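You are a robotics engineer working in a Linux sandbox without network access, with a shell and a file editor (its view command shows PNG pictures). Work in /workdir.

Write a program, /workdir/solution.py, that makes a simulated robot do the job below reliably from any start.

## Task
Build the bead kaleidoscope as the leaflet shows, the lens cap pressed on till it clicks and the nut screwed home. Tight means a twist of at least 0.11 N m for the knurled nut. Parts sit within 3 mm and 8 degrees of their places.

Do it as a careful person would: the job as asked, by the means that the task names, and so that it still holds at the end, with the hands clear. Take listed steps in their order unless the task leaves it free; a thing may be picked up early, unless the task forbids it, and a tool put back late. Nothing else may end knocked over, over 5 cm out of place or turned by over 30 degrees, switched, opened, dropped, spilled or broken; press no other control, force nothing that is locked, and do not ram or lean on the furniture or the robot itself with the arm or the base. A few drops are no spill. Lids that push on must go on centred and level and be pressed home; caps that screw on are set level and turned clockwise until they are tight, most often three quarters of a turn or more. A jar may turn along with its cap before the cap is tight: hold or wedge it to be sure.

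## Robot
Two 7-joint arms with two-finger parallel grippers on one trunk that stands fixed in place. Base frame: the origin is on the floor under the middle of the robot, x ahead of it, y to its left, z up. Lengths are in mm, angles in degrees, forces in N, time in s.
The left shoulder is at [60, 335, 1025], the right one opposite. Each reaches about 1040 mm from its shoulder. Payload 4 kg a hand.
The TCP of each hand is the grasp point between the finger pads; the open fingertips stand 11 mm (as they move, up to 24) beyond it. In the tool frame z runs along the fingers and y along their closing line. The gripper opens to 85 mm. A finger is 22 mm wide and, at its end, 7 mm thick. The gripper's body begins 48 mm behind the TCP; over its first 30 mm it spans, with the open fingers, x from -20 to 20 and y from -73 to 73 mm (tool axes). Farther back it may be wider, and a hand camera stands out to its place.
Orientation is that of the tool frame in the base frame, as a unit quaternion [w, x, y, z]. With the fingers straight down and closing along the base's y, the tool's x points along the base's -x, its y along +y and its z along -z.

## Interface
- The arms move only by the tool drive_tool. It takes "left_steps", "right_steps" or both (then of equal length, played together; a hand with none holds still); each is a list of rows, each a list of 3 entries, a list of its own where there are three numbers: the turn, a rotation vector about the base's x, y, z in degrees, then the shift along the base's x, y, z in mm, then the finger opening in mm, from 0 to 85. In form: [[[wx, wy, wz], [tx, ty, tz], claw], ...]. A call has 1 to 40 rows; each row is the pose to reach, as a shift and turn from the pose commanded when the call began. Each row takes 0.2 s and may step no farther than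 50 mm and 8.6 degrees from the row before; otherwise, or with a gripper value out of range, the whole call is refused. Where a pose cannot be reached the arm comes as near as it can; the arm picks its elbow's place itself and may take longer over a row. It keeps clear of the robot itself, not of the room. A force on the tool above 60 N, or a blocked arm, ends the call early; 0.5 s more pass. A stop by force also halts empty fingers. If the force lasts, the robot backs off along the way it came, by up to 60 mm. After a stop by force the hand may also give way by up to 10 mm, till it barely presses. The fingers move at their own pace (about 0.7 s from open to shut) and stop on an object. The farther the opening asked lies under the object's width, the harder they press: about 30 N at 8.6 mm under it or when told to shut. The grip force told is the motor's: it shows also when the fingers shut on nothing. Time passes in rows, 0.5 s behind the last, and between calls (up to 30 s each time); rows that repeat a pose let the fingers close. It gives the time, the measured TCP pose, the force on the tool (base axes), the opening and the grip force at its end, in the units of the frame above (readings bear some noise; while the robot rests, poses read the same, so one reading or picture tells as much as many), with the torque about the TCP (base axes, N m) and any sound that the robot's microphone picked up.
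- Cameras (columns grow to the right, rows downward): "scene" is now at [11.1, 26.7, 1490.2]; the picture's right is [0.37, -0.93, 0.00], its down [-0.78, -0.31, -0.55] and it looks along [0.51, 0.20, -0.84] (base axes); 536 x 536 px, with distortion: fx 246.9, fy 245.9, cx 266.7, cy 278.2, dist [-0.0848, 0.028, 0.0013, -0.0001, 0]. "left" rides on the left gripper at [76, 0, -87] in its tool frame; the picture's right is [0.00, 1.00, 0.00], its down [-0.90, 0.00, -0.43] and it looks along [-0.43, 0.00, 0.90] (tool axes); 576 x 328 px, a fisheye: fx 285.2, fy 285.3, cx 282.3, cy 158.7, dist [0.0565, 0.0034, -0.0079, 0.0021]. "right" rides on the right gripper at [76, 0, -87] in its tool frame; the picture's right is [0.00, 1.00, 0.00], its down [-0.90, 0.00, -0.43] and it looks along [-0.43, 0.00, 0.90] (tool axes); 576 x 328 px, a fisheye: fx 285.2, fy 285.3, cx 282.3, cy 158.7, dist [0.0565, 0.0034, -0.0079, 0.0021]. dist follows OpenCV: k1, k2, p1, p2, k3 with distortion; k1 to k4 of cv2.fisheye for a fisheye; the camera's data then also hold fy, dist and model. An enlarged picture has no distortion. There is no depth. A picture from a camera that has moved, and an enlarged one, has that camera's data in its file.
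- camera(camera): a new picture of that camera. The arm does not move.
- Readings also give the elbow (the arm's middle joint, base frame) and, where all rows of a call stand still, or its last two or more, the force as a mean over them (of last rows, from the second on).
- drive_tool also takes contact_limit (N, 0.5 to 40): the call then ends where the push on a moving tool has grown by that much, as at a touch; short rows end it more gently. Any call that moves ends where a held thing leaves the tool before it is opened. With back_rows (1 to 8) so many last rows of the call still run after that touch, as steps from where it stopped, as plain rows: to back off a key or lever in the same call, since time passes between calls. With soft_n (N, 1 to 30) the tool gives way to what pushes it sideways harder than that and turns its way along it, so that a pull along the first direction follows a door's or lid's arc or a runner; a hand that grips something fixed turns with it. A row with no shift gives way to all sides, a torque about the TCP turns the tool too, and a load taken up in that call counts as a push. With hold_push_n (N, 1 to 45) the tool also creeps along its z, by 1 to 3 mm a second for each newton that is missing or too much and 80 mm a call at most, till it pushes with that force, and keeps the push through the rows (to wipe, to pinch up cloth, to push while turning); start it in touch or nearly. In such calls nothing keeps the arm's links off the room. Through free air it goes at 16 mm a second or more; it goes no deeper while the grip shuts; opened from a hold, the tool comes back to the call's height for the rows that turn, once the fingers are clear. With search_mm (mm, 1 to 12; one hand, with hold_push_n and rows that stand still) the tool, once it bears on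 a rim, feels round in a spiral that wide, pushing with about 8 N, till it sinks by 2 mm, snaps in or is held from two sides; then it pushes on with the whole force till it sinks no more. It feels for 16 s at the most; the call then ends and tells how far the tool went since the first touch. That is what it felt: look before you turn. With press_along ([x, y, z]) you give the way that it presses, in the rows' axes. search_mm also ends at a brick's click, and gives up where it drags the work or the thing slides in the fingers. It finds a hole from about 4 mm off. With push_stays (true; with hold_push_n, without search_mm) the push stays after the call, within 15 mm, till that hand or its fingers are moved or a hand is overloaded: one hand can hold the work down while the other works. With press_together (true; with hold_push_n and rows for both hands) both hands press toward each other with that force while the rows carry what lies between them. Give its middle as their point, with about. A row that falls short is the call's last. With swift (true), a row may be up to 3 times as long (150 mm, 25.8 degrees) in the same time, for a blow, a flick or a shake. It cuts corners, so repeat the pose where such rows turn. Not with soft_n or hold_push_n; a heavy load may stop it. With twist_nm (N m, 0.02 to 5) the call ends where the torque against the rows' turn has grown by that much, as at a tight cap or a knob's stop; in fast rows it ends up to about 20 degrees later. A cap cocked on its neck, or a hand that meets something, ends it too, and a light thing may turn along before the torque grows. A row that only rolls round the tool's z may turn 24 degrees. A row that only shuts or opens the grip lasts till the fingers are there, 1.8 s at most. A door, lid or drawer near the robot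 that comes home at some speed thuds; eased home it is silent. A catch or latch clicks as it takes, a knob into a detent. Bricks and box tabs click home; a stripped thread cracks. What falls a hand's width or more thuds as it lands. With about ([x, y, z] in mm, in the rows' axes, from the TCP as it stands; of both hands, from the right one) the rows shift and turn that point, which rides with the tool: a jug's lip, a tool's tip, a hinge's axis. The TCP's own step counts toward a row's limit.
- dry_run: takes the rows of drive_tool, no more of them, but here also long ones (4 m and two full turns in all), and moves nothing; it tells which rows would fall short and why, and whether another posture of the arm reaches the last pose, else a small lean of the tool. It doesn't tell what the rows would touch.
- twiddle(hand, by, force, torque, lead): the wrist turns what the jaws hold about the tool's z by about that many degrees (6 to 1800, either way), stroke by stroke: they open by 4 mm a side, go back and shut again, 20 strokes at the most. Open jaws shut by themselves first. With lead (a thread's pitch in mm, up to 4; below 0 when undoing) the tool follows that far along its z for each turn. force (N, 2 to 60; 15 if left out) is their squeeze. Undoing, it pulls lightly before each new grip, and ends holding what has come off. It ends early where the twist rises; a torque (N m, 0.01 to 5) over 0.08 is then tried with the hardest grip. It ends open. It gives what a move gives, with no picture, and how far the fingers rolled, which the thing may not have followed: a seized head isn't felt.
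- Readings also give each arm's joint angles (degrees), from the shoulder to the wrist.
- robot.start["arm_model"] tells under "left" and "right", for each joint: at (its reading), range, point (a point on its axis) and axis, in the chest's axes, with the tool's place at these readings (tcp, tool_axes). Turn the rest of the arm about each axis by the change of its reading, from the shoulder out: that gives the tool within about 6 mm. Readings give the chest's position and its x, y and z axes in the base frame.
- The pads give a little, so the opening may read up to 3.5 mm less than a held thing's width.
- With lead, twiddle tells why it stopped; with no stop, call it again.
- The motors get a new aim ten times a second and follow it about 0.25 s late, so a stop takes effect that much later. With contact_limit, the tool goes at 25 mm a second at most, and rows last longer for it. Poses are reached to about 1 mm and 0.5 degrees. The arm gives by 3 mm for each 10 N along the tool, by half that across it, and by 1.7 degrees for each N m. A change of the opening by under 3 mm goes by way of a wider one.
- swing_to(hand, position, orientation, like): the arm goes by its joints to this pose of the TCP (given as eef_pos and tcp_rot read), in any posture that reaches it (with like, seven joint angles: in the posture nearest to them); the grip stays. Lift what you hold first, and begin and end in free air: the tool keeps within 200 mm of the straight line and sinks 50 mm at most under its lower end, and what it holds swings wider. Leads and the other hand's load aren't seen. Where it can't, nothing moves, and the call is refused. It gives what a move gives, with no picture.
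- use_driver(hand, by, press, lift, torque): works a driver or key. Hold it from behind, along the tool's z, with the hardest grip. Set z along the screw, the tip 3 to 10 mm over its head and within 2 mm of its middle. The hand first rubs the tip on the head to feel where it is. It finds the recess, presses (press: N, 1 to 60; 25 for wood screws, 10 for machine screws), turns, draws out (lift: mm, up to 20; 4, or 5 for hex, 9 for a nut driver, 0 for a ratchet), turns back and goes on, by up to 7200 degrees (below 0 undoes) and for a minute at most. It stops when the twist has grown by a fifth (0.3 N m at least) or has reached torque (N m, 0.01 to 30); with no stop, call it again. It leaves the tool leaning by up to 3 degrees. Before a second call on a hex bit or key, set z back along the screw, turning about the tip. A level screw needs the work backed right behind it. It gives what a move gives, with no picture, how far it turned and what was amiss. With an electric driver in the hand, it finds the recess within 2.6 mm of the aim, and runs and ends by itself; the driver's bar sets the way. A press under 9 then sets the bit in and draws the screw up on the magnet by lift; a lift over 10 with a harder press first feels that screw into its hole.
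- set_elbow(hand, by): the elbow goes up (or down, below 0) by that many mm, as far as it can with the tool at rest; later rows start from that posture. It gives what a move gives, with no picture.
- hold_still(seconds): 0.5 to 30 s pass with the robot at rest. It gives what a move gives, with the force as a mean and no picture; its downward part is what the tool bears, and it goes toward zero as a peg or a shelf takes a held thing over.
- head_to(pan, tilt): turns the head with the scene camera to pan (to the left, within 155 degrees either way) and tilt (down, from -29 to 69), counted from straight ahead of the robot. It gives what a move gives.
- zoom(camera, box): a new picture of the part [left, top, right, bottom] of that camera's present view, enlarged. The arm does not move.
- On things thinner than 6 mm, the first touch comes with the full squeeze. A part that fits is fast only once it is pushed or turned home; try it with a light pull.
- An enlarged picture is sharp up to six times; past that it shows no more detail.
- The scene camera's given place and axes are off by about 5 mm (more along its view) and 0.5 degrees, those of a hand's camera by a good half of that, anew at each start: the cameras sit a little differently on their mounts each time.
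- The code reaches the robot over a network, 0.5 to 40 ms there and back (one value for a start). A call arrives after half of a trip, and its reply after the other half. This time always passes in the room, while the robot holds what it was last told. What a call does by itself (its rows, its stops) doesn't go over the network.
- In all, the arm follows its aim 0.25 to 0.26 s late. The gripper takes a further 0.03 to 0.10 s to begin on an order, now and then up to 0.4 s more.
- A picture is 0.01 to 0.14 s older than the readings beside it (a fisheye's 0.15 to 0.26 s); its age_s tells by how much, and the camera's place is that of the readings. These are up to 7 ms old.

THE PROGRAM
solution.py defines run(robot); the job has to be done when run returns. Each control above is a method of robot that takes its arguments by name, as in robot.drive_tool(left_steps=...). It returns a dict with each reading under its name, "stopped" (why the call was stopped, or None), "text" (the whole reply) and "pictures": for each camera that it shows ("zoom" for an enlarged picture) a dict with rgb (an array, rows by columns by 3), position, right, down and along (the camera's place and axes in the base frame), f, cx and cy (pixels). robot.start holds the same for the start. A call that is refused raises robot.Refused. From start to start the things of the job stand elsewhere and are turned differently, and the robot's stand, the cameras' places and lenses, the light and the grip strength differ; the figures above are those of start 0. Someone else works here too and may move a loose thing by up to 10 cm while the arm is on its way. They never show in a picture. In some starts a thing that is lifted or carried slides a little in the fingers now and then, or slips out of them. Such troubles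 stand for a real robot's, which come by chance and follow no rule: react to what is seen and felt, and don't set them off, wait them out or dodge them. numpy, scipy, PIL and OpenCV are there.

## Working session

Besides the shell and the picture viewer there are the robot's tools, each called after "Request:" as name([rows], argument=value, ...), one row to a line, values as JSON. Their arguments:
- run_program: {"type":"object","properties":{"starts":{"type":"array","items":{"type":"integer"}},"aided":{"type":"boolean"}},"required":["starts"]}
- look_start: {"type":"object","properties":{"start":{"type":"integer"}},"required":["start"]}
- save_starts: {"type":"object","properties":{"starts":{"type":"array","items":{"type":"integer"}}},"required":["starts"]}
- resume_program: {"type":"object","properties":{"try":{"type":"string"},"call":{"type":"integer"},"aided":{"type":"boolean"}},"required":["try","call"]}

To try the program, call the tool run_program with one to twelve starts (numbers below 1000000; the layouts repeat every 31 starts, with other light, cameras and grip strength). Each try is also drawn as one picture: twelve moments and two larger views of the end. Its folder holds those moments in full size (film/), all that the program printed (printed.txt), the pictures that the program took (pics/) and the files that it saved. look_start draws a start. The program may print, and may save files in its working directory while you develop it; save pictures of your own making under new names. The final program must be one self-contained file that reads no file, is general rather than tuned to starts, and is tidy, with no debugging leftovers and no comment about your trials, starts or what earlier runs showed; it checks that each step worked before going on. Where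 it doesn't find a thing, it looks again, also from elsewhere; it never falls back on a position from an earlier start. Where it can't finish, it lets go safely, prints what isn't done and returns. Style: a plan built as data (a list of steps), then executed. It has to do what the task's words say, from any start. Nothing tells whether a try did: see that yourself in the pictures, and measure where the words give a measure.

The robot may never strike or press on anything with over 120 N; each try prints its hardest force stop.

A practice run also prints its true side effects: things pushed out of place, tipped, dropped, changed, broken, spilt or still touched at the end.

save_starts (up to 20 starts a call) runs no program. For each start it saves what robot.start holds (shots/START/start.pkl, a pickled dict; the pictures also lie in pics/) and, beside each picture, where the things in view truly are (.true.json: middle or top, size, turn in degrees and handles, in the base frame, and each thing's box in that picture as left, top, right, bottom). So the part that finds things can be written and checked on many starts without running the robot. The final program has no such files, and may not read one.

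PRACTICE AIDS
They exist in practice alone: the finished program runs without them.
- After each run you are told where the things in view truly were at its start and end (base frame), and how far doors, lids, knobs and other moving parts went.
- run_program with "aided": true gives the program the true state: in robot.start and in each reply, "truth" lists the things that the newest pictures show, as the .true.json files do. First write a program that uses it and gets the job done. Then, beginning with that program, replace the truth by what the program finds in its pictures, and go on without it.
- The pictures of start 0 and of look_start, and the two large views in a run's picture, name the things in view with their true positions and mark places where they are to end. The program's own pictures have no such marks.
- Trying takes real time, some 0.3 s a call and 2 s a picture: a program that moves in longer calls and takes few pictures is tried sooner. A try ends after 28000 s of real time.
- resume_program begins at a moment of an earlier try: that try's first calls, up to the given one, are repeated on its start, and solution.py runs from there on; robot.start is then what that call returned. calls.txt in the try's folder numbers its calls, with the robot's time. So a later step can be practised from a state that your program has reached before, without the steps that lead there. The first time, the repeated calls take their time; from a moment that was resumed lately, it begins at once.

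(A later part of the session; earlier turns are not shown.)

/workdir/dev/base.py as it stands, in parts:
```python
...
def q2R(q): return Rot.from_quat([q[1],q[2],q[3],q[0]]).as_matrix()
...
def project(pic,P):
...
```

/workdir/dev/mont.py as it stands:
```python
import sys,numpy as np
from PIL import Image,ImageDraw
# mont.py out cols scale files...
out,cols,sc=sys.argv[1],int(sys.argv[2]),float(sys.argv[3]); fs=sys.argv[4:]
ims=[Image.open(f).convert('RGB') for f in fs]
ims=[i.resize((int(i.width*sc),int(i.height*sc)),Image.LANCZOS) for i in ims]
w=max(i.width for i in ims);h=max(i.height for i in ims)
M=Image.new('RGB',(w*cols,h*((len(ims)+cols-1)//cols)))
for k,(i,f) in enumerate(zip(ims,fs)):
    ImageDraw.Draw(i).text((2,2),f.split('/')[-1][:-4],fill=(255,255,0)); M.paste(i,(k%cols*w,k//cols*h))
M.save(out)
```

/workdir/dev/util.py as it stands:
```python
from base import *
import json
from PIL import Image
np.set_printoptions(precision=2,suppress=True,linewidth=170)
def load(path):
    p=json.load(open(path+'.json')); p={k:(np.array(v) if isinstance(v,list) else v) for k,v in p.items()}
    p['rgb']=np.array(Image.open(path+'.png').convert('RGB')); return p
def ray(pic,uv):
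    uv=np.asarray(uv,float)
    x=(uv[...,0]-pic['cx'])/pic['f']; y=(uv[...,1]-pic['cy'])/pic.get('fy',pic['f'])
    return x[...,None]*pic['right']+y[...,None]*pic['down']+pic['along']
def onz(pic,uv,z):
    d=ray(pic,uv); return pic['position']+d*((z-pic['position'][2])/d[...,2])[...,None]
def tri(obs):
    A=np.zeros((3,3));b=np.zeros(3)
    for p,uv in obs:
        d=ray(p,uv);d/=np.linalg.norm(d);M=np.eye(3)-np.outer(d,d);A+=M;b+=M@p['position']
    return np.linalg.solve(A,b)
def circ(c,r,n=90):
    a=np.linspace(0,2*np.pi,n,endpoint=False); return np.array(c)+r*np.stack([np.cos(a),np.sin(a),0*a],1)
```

```bash
cd /workdir; d=$(ls -d runs/* | tail -1); echo $d; head -c 3500 $d/printed.txt; ls $d $d/pics | tr '\n' ' '
```

```text
runs/005_start0
cam 13.227000951766968
zoom 11.7 [589.4 394.4 850. ] [ 75.87   0.88 -87.83] [-43.06   0.16  90.26] [  0.03 100.    -0.17] [-11.6, 31.4, -2.9, 112.6, -13.4, 11.7, 22.2]
zoom 14.3 [590.3 393.9 781.3] [ 75.96   0.46 -87.79] [-43.08   0.17  90.25] [  0.05 100.    -0.16] [-13.1, 40.4, -5.6, 114.3, -13.2, 1.0, 23.0]
zoom 11.8 [590.  394.4 779.4] [ 75.15   0.58 -87.7 ] [-42.99  -0.02  90.29] [ -0.17 100.    -0.06] [-2.9, 47.5, 7.2, 87.1, -7.4, 46.1, 13.0]
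zoom 11.5 [590.  393.1 781.1] [ 75.12  -0.01 -87.54] [-43.14  -0.06  90.21] [ -0.19 100.    -0.02] [2.8, 47.6, 16.9, 88.3, -17.9, 46.3, -23.6]
zoom 9.6 [590.7 393.8 851.5] [ 77.6    0.19 -87.59] [-42.95  -0.07  90.3 ] [  0.08 100.     0.13] [-23.2, 44.8, -28.8, 83.4, 23.7, 57.7, 123.6]
zoom 7.7 [590.4 394.5 850.1] [ 75.21  -0.54 -87.62] [-43.1    0.17  90.23] [  0.05 100.    -0.18] [3.8, 42.0, 18.6, 84.3, -14.7, 56.2, -26.0]
zoom 9.8 [589.9 394.1 851.2] [ 76.52  -1.2  -87.56] [-43.09  -0.04  90.23] [ -0.09 100.     0.02] [16.6, 46.3, 42.5, 85.1, -33.7, 61.9, -102.2]
zoom 8.1 [589.6 394.2 851.2] [ 76.23   1.14 -87.66] [-43.15   0.03  90.21] [  0.01 100.    -0.02] [-10.0, 41.3, -5.2, 84.0, 4.4, 54.9, 48.5]
0 85 [529.  400.5 749.7] 85.1 [0.2, 0.7, 0.1] stopped in row 15 (left hand): the force on the tool changed by as much as was asked; the commanded pose now lies on the row's line, as far along as the tool got 4.7
0 56 [528.8 400.1 758.4] 56.3 [0.2, 0.3, 0.8] stopped in row 10 (left hand): the force on the tool changed by as much as was asked; the commanded pose now lies on the row's line, as far along as the tool got 4.8
0 40 [531.2 399.7 761.4] 40.3 [0.3, -0.3, 0.1] stopped in row 9 (left hand): the force on the tool changed by as much as was asked; the commanded pose now lies on the row's line, as far along as the tool got 2.4
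0 28 [530.6 400.  762.6] 28.3 [0.4, 0.7, -0.3] stopped in row 8 (left hand): the force on the tool changed by as much as was asked; the commanded pose now lies on the row's line, as far along as the tool got 2.5
0 14 [529.9 398.6 763.2] 14.4 [-0.7, -0.3, 1.2] stopped in row 8 (left hand): the force on the tool changed by as much as was asked; the commanded pose now lies on the row's line, as far along as the tool got 4.3
0 0 [531.2 400.9 762.7] 0.3 [-0.2, 0.0, 0.8] stopped in row 8 (left hand): the force on the tool changed by as much as was asked; the commanded pose now lies on the row's line, as far along as the tool got 2.9
25 85 [530.2 399.9 753.5] 85.1 [0.5, -0.7, 0.2] stopped in row 13 (left hand): the force on the tool changed by as much as was asked; the commanded pose now lies on the row's line, as far along as the tool got 3.3
25 56 [530.4 400.2 761.6] 56.0 [0.1, -0.2, 0.6] stopped in row 9 (left hand): the force on the tool changed by as much as was asked; the commanded pose now lies on the row's line, as far along as the tool got 2.9
25 40 [529.6 400.1 763.9] 39.9 [-0.3, -0.2, 1.0] stopped in row 7 (left hand): the force on the tool changed by as much as was asked; the commanded pose now lies on the row's line, as far along as the tool got 2.5
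25 28 [529.8 400.4 765.1] 27.9 [0.3, -0.3, 0.6] stopped in row 7 (left hand): the force on the tool changed by as much as was asked; the commanded pose now lies on the row's line, as far along as the tool got 4.5
25 14 [529.9 399.5 765.5] 13.9 [0.4, 0.5, 0.4] stopped in row 7 (left hand): the force on the tool changed by as much as was asked; the commanded pose now lies on the row's line, as far along as the tool got runs/005_start0: calls.txt film film.png log.pkl pics printed.txt solution.py  runs/005_start0/pics: 000_left.json 000_left.png 000_right.json 000_right.png 000_scene.json 000_scene.png 003_left.json 003_left.png 006_zoom.json 006_zoom.png 011_zoom.json 011_zoom.png 015_zoom.json 015_zoom.png 020_zoom.json 020_zoom.png 025_zoom.json 025_zoom.png 030_zoom.json 030_zoom.png 035_zoom.json 035_zoom.png 040_zoom.json 040_zoom.png 089_zoom.json 089_zoom.png 
```

```bash
cd /workdir/dev && cat > fit0.py <<'E'
from util import *
from scipy.optimize import least_squares
def sample(img,uv):
    uv=np.asarray(uv,np.float32); sh=uv.shape[:-1]
    m=uv.reshape(-1,uv.shape[-2] if uv.ndim>2 else 1,2)
    return cv2.remap(img,m,None,cv2.INTER_LINEAR,borderMode=cv2.BORDER_REPLICATE).reshape(sh+img.shape[2:])
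def edgefit(pic,c,r,wins=(40,12,5),free='xyz',z=None):
    img=cv2.GaussianBlur(pic['rgb'].astype(np.float32),(0,0),1.0)
    c=np.array(c,float)
    for w in wins:
        uv=project(pic,circ(c,r,120)); n=project(pic,circ(c,r+.1,120))-uv; n/=np.linalg.norm(n,axis=1)[:,None]
        s=np.arange(-w,w+.01,.25)
        prof=sample(img,uv[:,None]+n[:,None]*s[None,:,None])
        g=np.abs(np.gradient(prof[...,2],axis=1))
        e=uv+n*s[g.argmax(1)][:,None]
        def res(x):
            cc=x if free=='xyz' else np.r_[x[:2],c[2]]; rr=r if free=='xyz' else x[2]
            return np.linalg.norm(onz(pic,e,cc[2])[:,:2]-cc[:2],axis=1)-rr
        o=least_squares(res,c if free=='xyz' else np.r_[c[:2],r],loss='cauchy',f_scale=.1)
        if free=='xyz': c=o.x
        else: c[:2]=o.x[:2]; r=o.x[2]
    return c,r,np.median(np.abs(o.fun))
if __name__=='__main__':
    D='../runs/005_start0/'
    log=pickle.load(open(D+'log.pkl','rb'))
    obs=[]
    for n,(p,R,_) in zip('006 011 015 020 025 030 035 040'.split(),log):
        pic=load(D+'pics/'+n+'_zoom')
        m=cv2.moments((pic['rgb'].min(2)>170).astype(np.uint8)); c0=onz(pic,(m['m10']/m['m00'],m['m01']/m['m00']),750)
        c,r,e=edgefit(pic,c0,13.5,(10,4,2)); print(n,c,round(e,3),'tcp',p)
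        C=np.stack([pic['right'],pic['down'],pic['along']],1)
        obs.append((pic['position'],C,C.T@(c-pic['position']),p,R))
    for mode in('cam','tcp'):
        def res(x):
            out=[]
            for pos,C,v,p,R in obs:
                if mode=='tcp':
                    pos=p+R@[76,0,-87]
                w=pos+C@(x[:3]+Rot.from_rotvec(x[3:6],degrees=True).apply(v*x[9]))-x[6:9]
                out+=list(w*[1,1,.3])
            return np.r_[out,x[:3]*.03,x[3:6]*.3]
        o=least_squares(res,np.r_[np.zeros(6),590,394,750,1]); print(mode,o.x); print(o.fun[:24].reshape(-1,3).T)
E
python3 fit0.py; cd ../runs/005_start0/pics; python3 /workdir/dev/mont.py /workdir/pics/m.png 4 0.5 0[0-4]?_zoom.png
```

```text
006 [589.38 389.04 751.1 ] 0.025 tcp [589.4 394.4 850. ]
011 [589.12 389.57 752.96] 0.028 tcp [590.3 393.9 781.3]
015 [586.61 390.78 749.06] 0.14 tcp [590.  394.4 779.4]
020 [591.75 391.46 752.61] 0.042 tcp [590.  393.1 781.1]
025 [585.23 393.91 750.39] 0.038 tcp [590.7 393.8 851.5]
030 [592.39 391.56 751.37] 0.047 tcp [590.4 394.5 850.1]
035 [589.77 396.54 751.15] 0.031 tcp [589.9 394.1 851.2]
040 [587.58 389.02 750.97] 0.035 tcp [589.6 394.2 851.2]
cam [ -1.27  -2.45   2.46  -1.23  -0.63   0.55 588.53 393.02 752.3    0.98]
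[[-0.66  0.6  -1.96  1.1   0.24  0.37  0.01  0.31]
 [-0.04 -0.3   0.79  0.5  -0.36 -0.11 -0.   -0.48]
 [ 0.15  0.37 -0.87  0.16 -0.12  0.16  0.11  0.04]]
tcp [ -1.6   -2.82   2.9   -1.16  -0.54   0.31 589.53 393.68 751.01   0.98]
[[-0.56  0.51 -1.84  0.89  0.31  0.52 -0.09  0.27]
 [ 0.06 -0.51  0.74  0.67 -0.33 -0.29  0.02 -0.36]
 [ 0.17  0.39 -0.9   0.19 -0.12  0.15  0.12  0.01]]
```

View /workdir/pics/m.png

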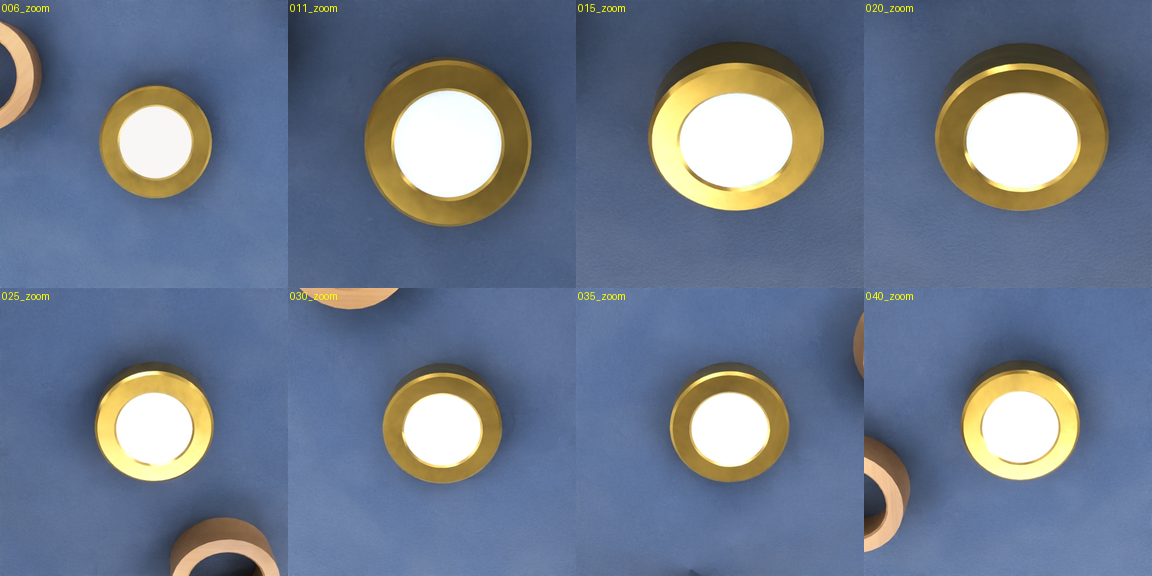

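```bash
cd /workdir/dev && cat > fit1.py <<'E'
from fit0 import *
D='../runs/005_start0/'
log=pickle.load(open(D+'log.pkl','rb'))
obs=[]
for n,(p,R,_) in zip('006 011 015 020 025 030 035 040'.split(),log):
    pic=load(D+'pics/'+n+'_zoom')
    m=cv2.moments((pic['rgb'].min(2)>200).astype(np.uint8)); c0=onz(pic,(m['m10']/m['m00'],m['m01']/m['m00']),750)
    c,r,e=edgefit(pic,c0,13.5,(10,4,2))
    C=np.stack([pic['right'],pic['down'],pic['along']],1)
    obs.append((pic['position'],C,C.T@(c-pic['position']),p,R))
for mode in('cam','tcp'):
  for sub in (range(8),[1,4,5],[0,1,4,5],[0,1,6,7]):
    def res(x,idx=sub):
        out=[]
        for i in idx:
            pos,C,v,p,R=obs[i]
            if mode=='tcp': pos=p+R@[76,0,-87]
            w=Rot.from_rotvec(-x[3:6],degrees=True).apply(C.T@(x[6:9]-pos)-x[:3])
            out+=list((w[:2]/w[2]-v[:2]/v[2])*w[2])
        return np.r_[out,x[:3]*.2/2,x[3:6]*.2/.3]
    o=least_squares(res,np.r_[np.zeros(6),590,394,750]); print(mode,o.x); print(res(o.x,range(8))[:16].reshape(-1,2).T)
E
python3 fit1.py
```

```text
cam [ -2.2    0.45   4.76  -0.32  -0.33   0.09 588.66 392.69 751.66]
[[-0.1   0.01  0.05 -0.01  0.13 -0.02 -0.13  0.05]
 [-0.09 -0.01 -0.15  0.03  0.03  0.01  0.11  0.08]]
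cam [ -2.65  -1.65   1.27   0.04  -0.22  -0.02 588.63 392.57 742.05]
[[-0.19  0.   -0.01 -0.05  0.   -0.03 -0.26  0.07]
 [ 1.43 -0.05 -3.02 -2.61 -0.    0.03  0.18  0.08]]
cam [ -2.29  -0.52   2.87  -0.35  -0.31   0.06 588.64 392.58 749.15]
[[-0.08  0.04  0.06 -0.    0.02 -0.   -0.24  0.08]
 [ 0.09 -0.17 -0.94 -0.65 -0.01  0.08  0.19  0.06]]
cam [ -2.4   -0.57   3.09  -0.36  -0.3    0.09 588.66 392.72 748.88]
[[-0.09  0.03  0.04  0.03  0.2   0.02 -0.03  0.07]
 [ 0.09 -0.17 -1.05 -0.83  0.01 -0.11  0.03  0.05]]
tcp [ -2.4   -0.4    4.8   -0.35  -0.29  -0.05 589.66 393.34 750.  ]
[[ 0.07 -0.19 -0.01  0.24  0.14 -0.26 -0.1   0.09]
 [-0.02 -0.09 -0.03 -0.06 -0.03  0.01  0.19  0.01]]
tcp [ -2.75  -2.44   1.81   0.06  -0.25  -0.03 589.73 393.16 740.25]
[[ 0.26  0.01  0.1   0.42  0.01 -0.04 -0.09  0.2 ]
 [ 1.59 -0.07 -2.93 -2.66 -0.    0.04  0.41 -0.06]]
tcp [ -2.9   -1.15   3.68  -0.37  -0.15  -0.13 589.76 393.24 748.17]
[[ 0.09 -0.02  0.17  0.48  0.01 -0.11 -0.08  0.1 ]
 [ 0.1  -0.2  -0.61 -0.51  0.03  0.05  0.38 -0.06]]
tcp [ -3.05  -0.97   3.66  -0.37  -0.12   0.05 589.6  393.45 748.35]
[[ 0.01 -0.05  0.1   0.36  0.26 -0.37 -0.04  0.05]
 [ 0.09 -0.19 -0.57 -0.64 -0.05 -0.1   0.02  0.07]]
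```

```bash
cd /workdir/dev && cat > geo.py <<'E'
from fit0 import *
from scipy.optimize import minimize
from scipy.signal import find_peaks
CAL=np.array([-2.2,0.45,4.76,-.32,-.33,.09])
def cal(p,x=CAL):
    C=np.stack([p['right'],p['down'],p['along']],1); p=dict(p)
    p['position']=p['position']+C@x[:3]; C=C@Rot.from_rotvec(x[3:],degrees=True).as_matrix()
    p['right'],p['down'],p['along']=C.T; return p
def profile(p,c,rs):
    img=cv2.GaussianBlur(p['rgb'].astype(np.float32),(0,0),.7)
    uv=np.stack([project(p,circ(c,r,180)) for r in rs])
    v=sample(img,uv); g=np.linalg.norm(np.gradient(v,axis=0),axis=2)/(rs[1]-rs[0])
    return np.sqrt(g).mean(1)
def fitc(p,c,r0,r1):
    rs=np.arange(r0,r1,.04)
    f=lambda x:-(profile(p,np.r_[x,c[2]],rs)**4).sum()
    o=minimize(f,c[:2],method='Nelder-Mead',options=dict(initial_simplex=np.array(c[:2])+[[0,0],[.3,0],[0,.3]],xatol=.01,fatol=1e9))
    c=np.r_[o.x,c[2]]; pr=profile(p,c,rs); k,_=find_peaks(pr,prominence=.6)
    return c,[(round(rs[i],2),round(float(pr[i]),1)) for i in k]
if __name__=='__main__':
  D='../runs/004_start0/pics/'
  a=cal(load(D+'011_zoom'));b=cal(load(D+'014_zoom'))
  print('tip',tri([(a,(234,162)),(b,(214.5,122))]))
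  print('rim',tri([(a,(318,288)),(b,(311,284))]))
  print('boss',tri([(a,(253,192)),(b,(232.5,279))]))
  print('prism',tri([(a,(134,470)),(b,(313,497))]),tri([(a,(211,509)),(b,(381,470))]),tri([(a,(140,565)),(b,(380,542))]))
  o=[0.0]
  for n,uv,z,r0,r1 in (('026',(328,306),754.5,2,9),('032',(336,307),752.5,11,23),('038',(333,305),755.5,2,6),('038',(333,305),755.5,11,15),('044',(310,292),757.5,2,11),('044',(310,279),745.5,34,41),('049',(304,285),757.5,2,11),
      ('011',(318,288),838,12,19),('011',(234,162),897.5,1,4),('011',(253,192),835,4,7),('011',(312,280),744,28,33),('011',(312,280),757,12,17)):
    p=cal(load(D+n+'_zoom')); c,pk=fitc(p,onz(p,uv,z),r0,r1); print(n,c,[(float(a),b) for a,b in pk])
  # side view heights on the near side of the tube axis
  c=np.array([694.6,290.3,0]); d=b['position']-c; d[2]=0; d/=np.linalg.norm(d)
  for name,r,v in (('band top',17.5,380),('band bot',17.5,431),('foot top',31,488),('foot bot',31,494),('rim',17.5,317)):
    zs=np.arange(730,900,.2); uv=project(b,c+d*r+zs[:,None]*[0,0,1]); print(name,zs[np.argmin(abs(uv[:,1]-v))])
E
python3 geo.py
```

```text
tip [717.32 305.5  896.16]
rim [693.8  289.08 838.31]
boss [717.53 305.63 836.06]
prism [646.68 337.06 815.24] [637.71 316.43 815.89] [624.63 333.89 816.3 ]
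026 [709.   367.07 754.5 ] [(3.32, 28.1), (4.12, 5.7), (6.52, 23.7)]
032 [588.58 392.31 752.5 ] [(13.08, 27.6), (13.8, 12.8), (19.56, 9.0), (20.4, 16.0)]
038 [456.44 441.27 755.5 ] [(3.36, 26.1), (4.28, 9.6)]
038 [456.44 441.28 755.5 ] [(12.16, 8.2), (12.96, 15.2), (14.0, 5.3)]
044 [821.86 211.15 757.5 ] [(3.28, 21.4), (4.2, 9.7), (9.0, 14.6)]
044 [821.72 211.25 745.5 ] [(35.8, 21.3), (37.96, 15.1)]
049 [741.35 120.12 757.5 ] [(3.32, 20.7), (4.28, 10.5), (9.12, 11.8), (10.4, 8.8)]
011 [694.06 288.98 838.  ] [(14.04, 18.6), (15.2, 12.6), (17.16, 15.2)]
011 [717.05 305.23 897.5 ] [(1.92, 7.3), (2.76, 14.6)]
011 [717.41 305.29 835.  ] [(5.56, 10.5), (6.08, 12.9)]
011 [694.04 288.59 744.  ] [(30.84, 13.6)]
011 [694.  288.8 757. ] [(14.16, 5.8)]
band top 806.0000000000173
band bot 770.2000000000091
foot top 745.6000000000035
foot bot 739.8000000000022
rim 840.200000000025
```

```bash
cd /workdir/dev && cat > fit2.py <<'E'
from fit0 import *
D='../runs/005_start0/'
log=pickle.load(open(D+'log.pkl','rb'))
A=[];B=[]
for p,R,z in log:
    C=np.stack([z['right'],z['down'],z['along']],1)
    A.append(np.hstack([C,np.eye(3)]));B.append(z['position']-p)
    print(Rot.from_matrix(R.T@C).as_euler('xyz',degrees=True), end='')
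x=np.linalg.lstsq(np.vstack(A),np.concatenate(B),rcond=None)[0]; print(x); print((np.vstack(A)@x-np.concatenate(B)).reshape(-1,3).T)
for s in range(20):
    st=pickle.load(open(f'../shots/{s}/start.pkl','rb'))
    o=[]
    for h in('left','right'):
        p=st['pictures'][h];R=q2R(st[h+'_tcp_rot']);C=np.stack([p['right'],p['down'],p['along']],1)
        m=st['arm_model'][h]
        o+=list(R.T@(p['position']-st[h+'_eef_pos']))+list(np.array(m['tcp'])+st['chest position']-st[h+'_eef_pos'])
    print(s,np.array(o))
E
python3 fit2.py
```

```text
[-25.5    0.1   89.98][-25.52   0.09  89.97][-25.46   0.03  90.1 ][-25.56   0.01  90.11][-25.44  -0.07  89.95][-25.53   0.1   89.98][-25.52  -0.01  90.05][-25.56   0.02  89.99][  -0.05  -31.71 -110.81   -1.03   -0.76    1.24]
[[ 0.02 -0.06  0.08 -0.04  0.08  0.02 -0.07 -0.03]
 [ 0.33 -0.08 -0.22  0.08  0.07 -0.16  0.   -0.03]
 [ 0.11  0.09 -0.05 -0.02  0.09 -0.07 -0.   -0.14]]
0 [ 77.2  -0.8 -87.4   0.1  -0.1  -0.2  75.7   0.7 -86.8   0.5   0.2   0.1]
1 [ 77.4  -0.4 -87.8   0.2  -0.    0.2  75.8   0.5 -86.7   0.1  -0.2   0.1]
2 [ 77.7  -0.2 -87.6   0.2   0.2  -0.1  75.9   0.6 -86.7   0.    0.   -0.1]
3 [ 75.52   0.1  -87.75  -0.1   -0.3    0.    76.6   -0.6  -86.9    0.1   -0.1    0.1 ]
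4 [ 77.4  -1.5 -87.9   0.1  -0.3   0.   76.2   0.5 -86.6   0.   -0.3  -0.1]
5 [ 75.6   -1.7  -87.9    0.1   -0.2    0.    77.3    0.47 -86.6    0.    -0.    -0.1 ]
6 [ 75.1  -1.1 -87.8   0.1  -0.3  -0.1  77.    0.  -86.7   0.1  -0.1   0. ]
7 [ 75.    0.6 -87.8  -0.1   0.    0.3  76.7  -0.5 -86.6  -0.2  -0.1   0. ]
8 [ 77.2   -0.85 -87.6    0.1    0.1    0.1   76.1    0.7  -86.8    0.4    0.     0.1 ]
9 [ 77.9   -0.1  -87.6   -0.3    0.1    0.    75.63   0.87 -86.75  -0.1    0.3    0.  ]
10 [ 77.8  -0.1 -88.1  -0.1   0.1   0.2  75.7   0.6 -86.7  -0.1   0.2   0.1]
11 [ 77.62   0.1  -87.76   0.1    0.1   -0.2   75.6    0.1  -86.7   -0.     0.    -0.1 ]
12 [ 75.83   0.4  -87.05   0.1   -0.1   -0.    76.8   -0.6  -86.7    0.1   -0.1   -0.  ]
13 [ 75.3   0.9 -87.6   0.1   0.3  -0.   76.5  -0.5 -86.6  -0.1   0.2  -0.3]
14 [ 77.5  -0.6 -87.5  -0.2   0.1   0.2  76.1   0.5 -86.7  -0.2   0.    0.1]
15 [ 75.4   1.1 -87.9   0.1   0.   -0.2  76.5  -0.7 -86.7   0.1   0.   -0.2]
16 [ 77.8  -0.4 -87.6   0.3  -0.1  -0.2  75.7   0.6 -87.1   0.3  -0.2   0.1]
17 [ 74.8   0.5 -87.8   0.1   0.1   0.1  77.   -0.7 -86.9   0.    0.    0.2]
18 [ 76.3   0.9 -87.1   0.1  -0.1  -0.1  75.7  -0.4 -86.8   0.1  -0.1  -0.1]
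19 [ 75.1   0.4 -87.2   0.    0.   -0.1  76.5  -0.4 -87.   -0.    0.1   0.1]
```

```bash
cd /workdir/dev && cat > fing.py <<'E'
from geo import *
M=np.array([[0,1,0],[-.9026,0,-.4305],[-.4305,0,.9026]]).T   # camera axes in tool
def toolcam(p):
    q=dict(p); q['position']=np.array([76.3,0,-86.4]); q['right'],q['down'],q['along']=M.T; return q
out=[]
for path,box,sc in (('../runs/004_start0/pics/006_zoom',(0,400,200,576),4),('../runs/004_start0/pics/006_zoom',(376,400,576,576),4),('../runs/005_start0/pics/003_left',(110,190,210,278),8),('../runs/005_start0/pics/003_left',(370,190,470,278),8)):
    p=cal(toolcam(load(path)))
    im=cv2.resize(p['rgb'][box[1]:box[3],box[0]:box[2]],None,fx=sc,fy=sc,interpolation=cv2.INTER_CUBIC)
    im=(255*(im/255.)**.7).astype(np.uint8)
    for s in(-1,1):
        for a,b in (((11,42.5,-26),(11,42.5,11)),((11,49.5,-26),(11,49.5,11)),((-11,42.5,-26),(-11,42.5,11)),((-11,42.5,11),(11,42.5,11)),((11,42.5,11),(11,49.5,11)),((11,42.5,-26),(-11,42.5,-26))):
            P=np.linspace(a,b,12)*[1,s,1]
            for u in (project(p,P)-box[:2]+.5)*sc-.5: cv2.circle(im,tuple(map(int,u.round())),2,(255,0,0),-1)
    out.append(im)
Image.fromarray(np.vstack([np.hstack(out[:2]),np.hstack(out[2:])])).resize((1100,968)).save('../pics/m.png')
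E
python3 fing.py
```

```text
(no output)
```

View /workdir/pics/m.png

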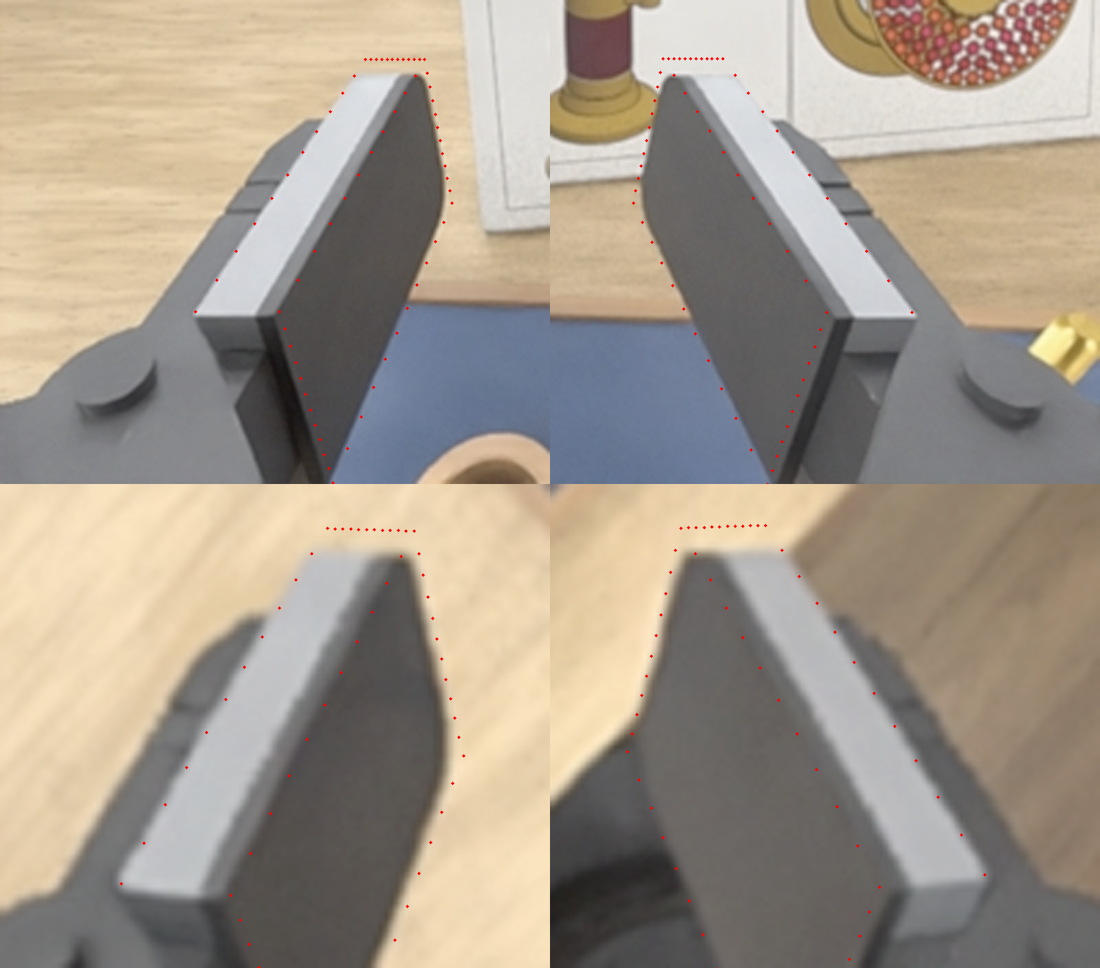

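```bash
mkdir -p /workdir/dev/src && cd /workdir/dev && cat > src/10_geometry.py <<'E'
from dataclasses import dataclass

import cv2
import numpy as np
from scipy.optimize import minimize
from scipy.spatial.transform import Rotation

UP = np.array([0.0, 0.0, 1.0])


class Trouble(Exception):
    """A step did not work out; it may be tried again."""


# ---------------------------------------------------------------- geometry

def heading(yaw):
    return np.array([np.cos(np.radians(yaw)), np.sin(np.radians(yaw)), 0.0])


def bearing(vector):
    return float(np.degrees(np.arctan2(vector[1], vector[0])))


def wrap(angle, period=360.0):
    return (angle + period / 2) % period - period / 2


def turn(vector):
    """Rotation matrix of a rotation vector in degrees."""
    return cv2.Rodrigues(np.radians(np.asarray(vector, float)))[0]


def turn_of(matrix):
    return Rotation.from_matrix(matrix).as_rotvec(degrees=True)


def unit(vector):
    return vector / np.linalg.norm(vector, axis=-1, keepdims=True)


def flat(vector):
    """Length in the horizontal plane."""
    return np.linalg.norm(np.asarray(vector)[..., :2], axis=-1)


def tool_frame(yaw, pitch):
    """Fingers down, leaning toward yaw by pitch, the camera on that side."""
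    ahead = heading(yaw)
    c, s = np.cos(np.radians(pitch)), np.sin(np.radians(pitch))
    x, z = c * ahead + s * UP, s * ahead - c * UP
    return np.stack([x, np.cross(z, x), z], axis=1)


@dataclass
class Pose:
    """A place and three axes. A part's place is the middle of its underside."""
    at: np.ndarray
    axes: np.ndarray

    def __call__(self, points):
        return np.asarray(points, float) @ self.axes.T + self.at

    def __mul__(self, other):
        return Pose(self(other.at), self.axes @ other.axes)

    def inverse(self):
        return Pose(-self.axes.T @ self.at, self.axes.T)

    def shifted(self, by):
        return Pose(self.at + by, self.axes)

    @property
    def yaw(self):
        return bearing(self.axes[:, 0])

    @property
    def tilt(self):
        return float(np.degrees(np.arccos(np.clip(self.axes[2, 2], -1, 1))))


def standing(at, yaw=0.0):
    return Pose(np.array(at, float), turn([0, 0, yaw]))

E
cat > src/20_vision.py <<'E'

# ---------------------------------------------------------------- pictures

class Outline:
    """Points along a thing's visible edges, with each edge's direction."""

    def __init__(self, points, along):
        self.points, self.along = np.asarray(points, float), np.asarray(along, float)

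    def __add__(self, other):
        return Outline(np.vstack([self.points, other.points]), np.vstack([self.along, other.along]))

    def placed(self, pose):
        return Outline(pose(self.points), self.along @ pose.axes.T)


def rings(*circles, x=0.0, count=72):
    """Level circles, each given as (radius, height), round an upright axis."""
    angle = np.linspace(0, 2 * np.pi, count, endpoint=False)
    out = np.stack([np.cos(angle), np.sin(angle), 0 * angle], axis=1)
    return Outline(np.vstack([r * out + [x, 0, z] for r, z in circles]),
                   np.vstack([np.cross(UP, out)] * len(circles)))


def lines(*segments, count=16):
    share = np.linspace(0.06, 0.94, count)[:, None]
    ends = np.array(segments, float)
    return Outline(np.vstack([a + share * (b - a) for a, b in ends]),
                   np.repeat(unit(ends[:, 1] - ends[:, 0]), count, axis=0))


def edge_tensor(image, blur):
    """Per pixel: the colour gradient as a vector of doubled angle, and its squared size."""
    smooth = cv2.GaussianBlur(image, (0, 0), blur)
    gx = cv2.Sobel(smooth, cv2.CV_32F, 1, 0, scale=blur / 8)
    gy = cv2.Sobel(smooth, cv2.CV_32F, 0, 1, scale=blur / 8)
    return np.dstack([(gx * gx - gy * gy).sum(2), (2 * gx * gy).sum(2), (gx * gx + gy * gy).sum(2)])


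def pick_pixels(image, pixels):
    """Interpolated values at (column, row) places; zero outside the picture."""
    pixels = np.asarray(pixels, np.float32)
    grid = pixels if pixels.ndim == 3 else pixels[None]
    values = cv2.remap(image, grid, None, cv2.INTER_LINEAR, borderMode=cv2.BORDER_CONSTANT)
    return values if pixels.ndim == 3 else values[0]


class View:
    """A picture with the pose of the camera that took it."""

    def __init__(self, picture, pose=None):
        self.lens = picture
        self.rgb = picture["rgb"].astype(np.float32)
        self.pose = pose or given_pose(picture)
        self.tensors = {}

    def project(self, points):
        local = (np.asarray(points, float) - self.pose.at) @ self.pose.axes
        depth = np.maximum(local[..., 2], 1e-3)
        x, y = local[..., 0] / depth, local[..., 1] / depth
        lens, k = self.lens, self.lens.get("dist")
        if lens.get("model") == "fisheye":
            radius = np.hypot(x, y) + 1e-12
            angle = np.arctan(radius)
            scale = angle * np.polyval([k[3], k[2], k[1], k[0], 1], angle ** 2) / radius
            x, y = x * scale, y * scale
        elif k is not None:
            r2 = x * x + y * y
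            scale = np.polyval([k[4], k[1], k[0], 1], r2)
            x, y = (x * scale + 2 * k[2] * x * y + k[3] * (r2 + 2 * x * x),
                    y * scale + k[2] * (r2 + 2 * y * y) + 2 * k[3] * x * y)
        return np.stack([lens["cx"] + lens["f"] * x, lens["cy"] + lens.get("fy", lens["f"]) * y], axis=-1) - 0.5

    def pixel_size(self, point):
        return float((point - self.pose.at) @ self.pose.axes[:, 2]) / self.lens["f"]

    def colours(self, points):
        return pick_pixels(self.rgb, self.project(points))

    def edges_on(self, outline, blur):
        """For each outline point: squared gradient across the outline, and in all."""
        blur = max(0.7, round(blur, 1))
        if blur not in self.tensors:
            self.tensors[blur] = edge_tensor(self.rgb, blur)
        pixels = self.project(outline.points)
        dx, dy = unit(self.project(outline.points + 0.1 * outline.along) - pixels).T
        c, s, size = pick_pixels(self.tensors[blur], pixels).T
        return np.maximum(size - c * (dx * dx - dy * dy) - s * 2 * dx * dy, 0) / 2, size

    def strength(self, outline, blur):
        return float(np.mean(self.edges_on(outline, blur)[0] ** 0.25))

    def match(self, outline, blur=1.0):
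        """Near 1 where the picture has an edge all along the outline, near 0 in clutter."""
        across, size = self.edges_on(outline, blur)
        return float(np.mean((2 * across - size) / (size + FAINT_EDGE ** 2)))

    def fit(self, outline, pose, free="xy", blurs=(0.4, 0.1)):
        """The pose at which the outline lies best on the edges. free names shifts (x, y, z)
        and turns (a, b about x, y; c about z); blurs are in mm, from coarse to fine."""
        index = ["xyzabc".index(name) for name in free]
        pivot = outline.points.mean(axis=0)
        for blur in blurs:
            start, middle = pose, pose(pivot)
            pixels = blur / self.pixel_size(middle)
            sight = unit(middle - self.pose.at)
            ways = np.stack([[1, 0, 0], [0, 1, 0], 4 * sight], axis=1)

            def posed(values):
                change = np.zeros(6)
                change[index] = values
                axes = turn(4 * change[3:]) @ start.axes
                return Pose(middle + ways @ change[:3] - axes @ pivot, axes)

            step = max(blur, self.pixel_size(middle))
            best = minimize(lambda values: -self.strength(outline.placed(posed(values)), pixels),
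                            np.zeros(len(index)), method="Nelder-Mead",
                            options={"initial_simplex": step * np.eye(len(index) + 1, len(index), -1),
                                     "xatol": step / 20, "fatol": 1e-3})
            pose = posed(best.x)
        return pose


FAINT_EDGE = 3.0


def given_pose(picture):
    axes = np.stack([picture["right"], picture["down"], picture["along"]], axis=1)
    return Pose(np.array(picture["position"], float), Rotation.from_matrix(axes).as_matrix())


# The hand camera as it is built, and the edges of the open finger pads, in the tool frame.
MOUNT = Pose(np.array([76.3, 0.0, -86.4]), turn([0, 0, 90]) @ turn([-25.5, 0, 0]))
PAD_EDGES = [((11, 50.0, -26), (11, 50.0, 7)), ((11, 44.0, -26), (11, 44.0, 7)),
             ((10.5, 44.5, 8.5), (10.5, 49.5, 8.5)), ((11, 44.5, -26.5), (11, 49.5, -26.5)),
             ((-7, 42.7, 11), (7, 42.7, 11)), ((-11, 42.7, -22), (-11, 42.7, 6))]
PADS = lines(*PAD_EDGES, *(np.array(PAD_EDGES) * [1, -1, 1]))


def measure_mount(picture):
    """Where the camera really sits on the hand, from how it sees the open fingers."""
    view = View(picture, MOUNT)
    steps = np.arange(-6, 6.1, 0.75)
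    guesses = [standing(MOUNT.axes @ [x, y, z]) for x in steps for y in steps for z in (-4, 0, 4)]
    pads = max(guesses, key=lambda pose: view.match(PADS.placed(pose), 1.5))
    pads = view.fit(PADS, pads, "xyz", (0.6, 0.3))
    return pads.inverse() * MOUNT, view.match(PADS.placed(pads))

E
cat > lib.py <<'E'
import glob,os,json,pickle,sys,time
_d=os.path.dirname(os.path.abspath(__file__))
exec(''.join(open(f).read() for f in sorted(glob.glob(_d+'/src/*.py'))))
from PIL import Image
np.set_printoptions(precision=2,suppress=True,linewidth=170)
def load(path):
    p=json.load(open(path+'.json')); p={k:(np.array(v) if isinstance(v,list) else v) for k,v in p.items()}
    p['rgb']=np.array(Image.open(path+'.png').convert('RGB')); return p
def draw(view,outlines,sc=1,box=None,col=(255,0,0)):
    box=box or (0,0,view.rgb.shape[1],view.rgb.shape[0])
    im=cv2.resize(view.lens['rgb'][box[1]:box[3],box[0]:box[2]],None,fx=sc,fy=sc,interpolation=cv2.INTER_CUBIC).copy()
    for o in outlines:
        for u in (view.project(o.points)-box[:2]+.5)*sc-.5:
            if np.abs(u).max()<1e4: cv2.circle(im,tuple(map(int,u.round())),1 if sc>1.5 else 0,col,-1)
    return im
def show(ims,cols,name='m'):
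    h=max(i.shape[0] for i in ims);w=max(i.shape[1] for i in ims)
    M=np.zeros((h*((len(ims)+cols-1)//cols),w*cols,3),np.uint8)
    for k,i in enumerate(ims): M[k//cols*h:k//cols*h+i.shape[0],k%cols*w:k%cols*w+i.shape[1]]=i
    Image.fromarray(M).save('/workdir/pics/'+name+'.png')
E
cat > fing2.py <<'E'
from lib import *
print(MOUNT.axes.T)
def offs(view,pose):
    o=[]
    for k in range(12):
        e=Outline(PADS.points[k*16:k*16+16],PADS.along[k*16:k*16+16]).placed(pose)
        mid=e.points.mean(0); n=unit(np.cross(e.along[0],mid-view.pose.at))*(1 if k<6 else -1)
        ds=np.arange(-.7,.7,.02); s=[view.strength(Outline(e.points+n*d,e.along),.7) for d in ds]
        o.append(ds[np.argmax(s)])
    return np.array(o)
for path in ('../runs/004_start0/pics/006_zoom','../runs/004_start0/pics/005_left','../runs/005_start0/pics/003_left','../shots/0/pics/000_left'):
    p=load(path); m,q=measure_mount(p); print(path[-8:],MOUNT.axes.T@(m.at-MOUNT.at),round(q,2),offs(View(p,m),standing([0,0,0])))
A=[];O=[]
for s in range(20):
    for h in('left','right'):
        p=load(f'../shots/{s}/pics/000_{h}'); m,q=measure_mount(p); A.append(np.r_[MOUNT.axes.T@(m.at-MOUNT.at),q]);O.append(offs(View(p,m),standing([0,0,0])))
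A=np.array(A);print(A[::2].T);print(A[1::2].T);print(A.mean(0),A.std(0)); print(np.median(O,0),np.std(O,0))
E
time python3 fing2.py
```

```text
[[ 0.    1.    0.  ]
 [-0.9   0.   -0.43]
 [-0.43  0.    0.9 ]]
006_zoom [-3.12  0.82  4.78] 0.87 [ 0.4  -0.32  0.18  0.   -0.12 -0.12  0.34 -0.42  0.    0.2   0.02 -0.18]
005_left [-3.02  0.88  4.68] 0.9 [ 0.28 -0.36  0.18 -0.08 -0.26 -0.2   0.28 -0.42  0.4   0.02 -0.14 -0.24]
003_left [-3.03  0.88  4.83] 0.92 [ 0.32 -0.32 -0.08  0.   -0.2  -0.06  0.32 -0.38  0.06  0.1  -0.08 -0.24]
000_left [-3.05  0.9   4.9 ] 0.83 [ 0.4  -0.28 -0.1  -0.06 -0.1  -0.16  0.32 -0.4   0.08  0.02  0.66 -0.18]
[[-3.05 -2.71  1.06 -1.5  -1.04  1.26 -0.14  0.07 -0.93  0.83  2.68 -0.56 -3.58 -0.82 -2.51  2.68  2.56 -2.03 -0.83 -0.  ]
 [ 0.9  -0.28  1.23 -0.78  1.56  0.33 -0.55  1.94 -1.17  0.93  0.43  0.92  3.58  1.97  2.36 -0.19 -0.58 -0.69  0.81  0.24]
 [ 4.9  -1.59 -4.27  2.85 -1.22 -0.1   0.34  3.92  1.53 -0.15 -1.71  2.05 -2.43 -1.39  0.26 -2.25  0.12  3.11  1.78  4.  ]
 [ 0.83  0.84  0.89  0.79  0.82  0.88  0.84  0.83  0.84  0.79  0.84  0.87  0.83  0.82  0.82  0.86  0.85  0.86  0.86  0.81]]
[[ 2.8  -2.06 -2.56 -1.34 -0.88 -1.06  1.79 -0.4  -0.17  2.6   1.46  2.03  1.08 -1.12  1.37  0.23  1.69 -0.16  0.88  0.79]
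 [ 0.84 -1.37  2.43  1.95 -1.04  1.31  0.82  0.97  1.63 -0.61 -3.07 -0.18 -0.28 -0.36 -0.91 -2.68  0.29  0.79 -1.59 -0.9 ]
 [ 1.25 -3.37 -0.73  0.76  2.9  -0.05 -5.26 -8.63 -3.27 -0.17 -0.55 -0.83  6.2  -1.9   3.44  3.19 -2.93 -2.59 -4.03  3.11]
 [ 0.84  0.85  0.79  0.83  0.83  0.79  0.8   0.84  0.83  0.85  0.81  0.82  0.85  0.81  0.85  0.81  0.71  0.76  0.86  0.87]]
[-0.04  0.27 -0.09  0.83] [1.71 1.37 3.01 0.03]
[ 0.4  -0.28  0.   -0.03 -0.08 -0.14  0.36 -0.32  0.16 -0.02  0.02 -0.1 ] [0.06 0.07 0.23 0.17 0.11 0.09 0.05 0.05 0.2  0.3  0.18 0.06]
real	0m14.805s
user	0m14.120s
sys	0m0.720s
```

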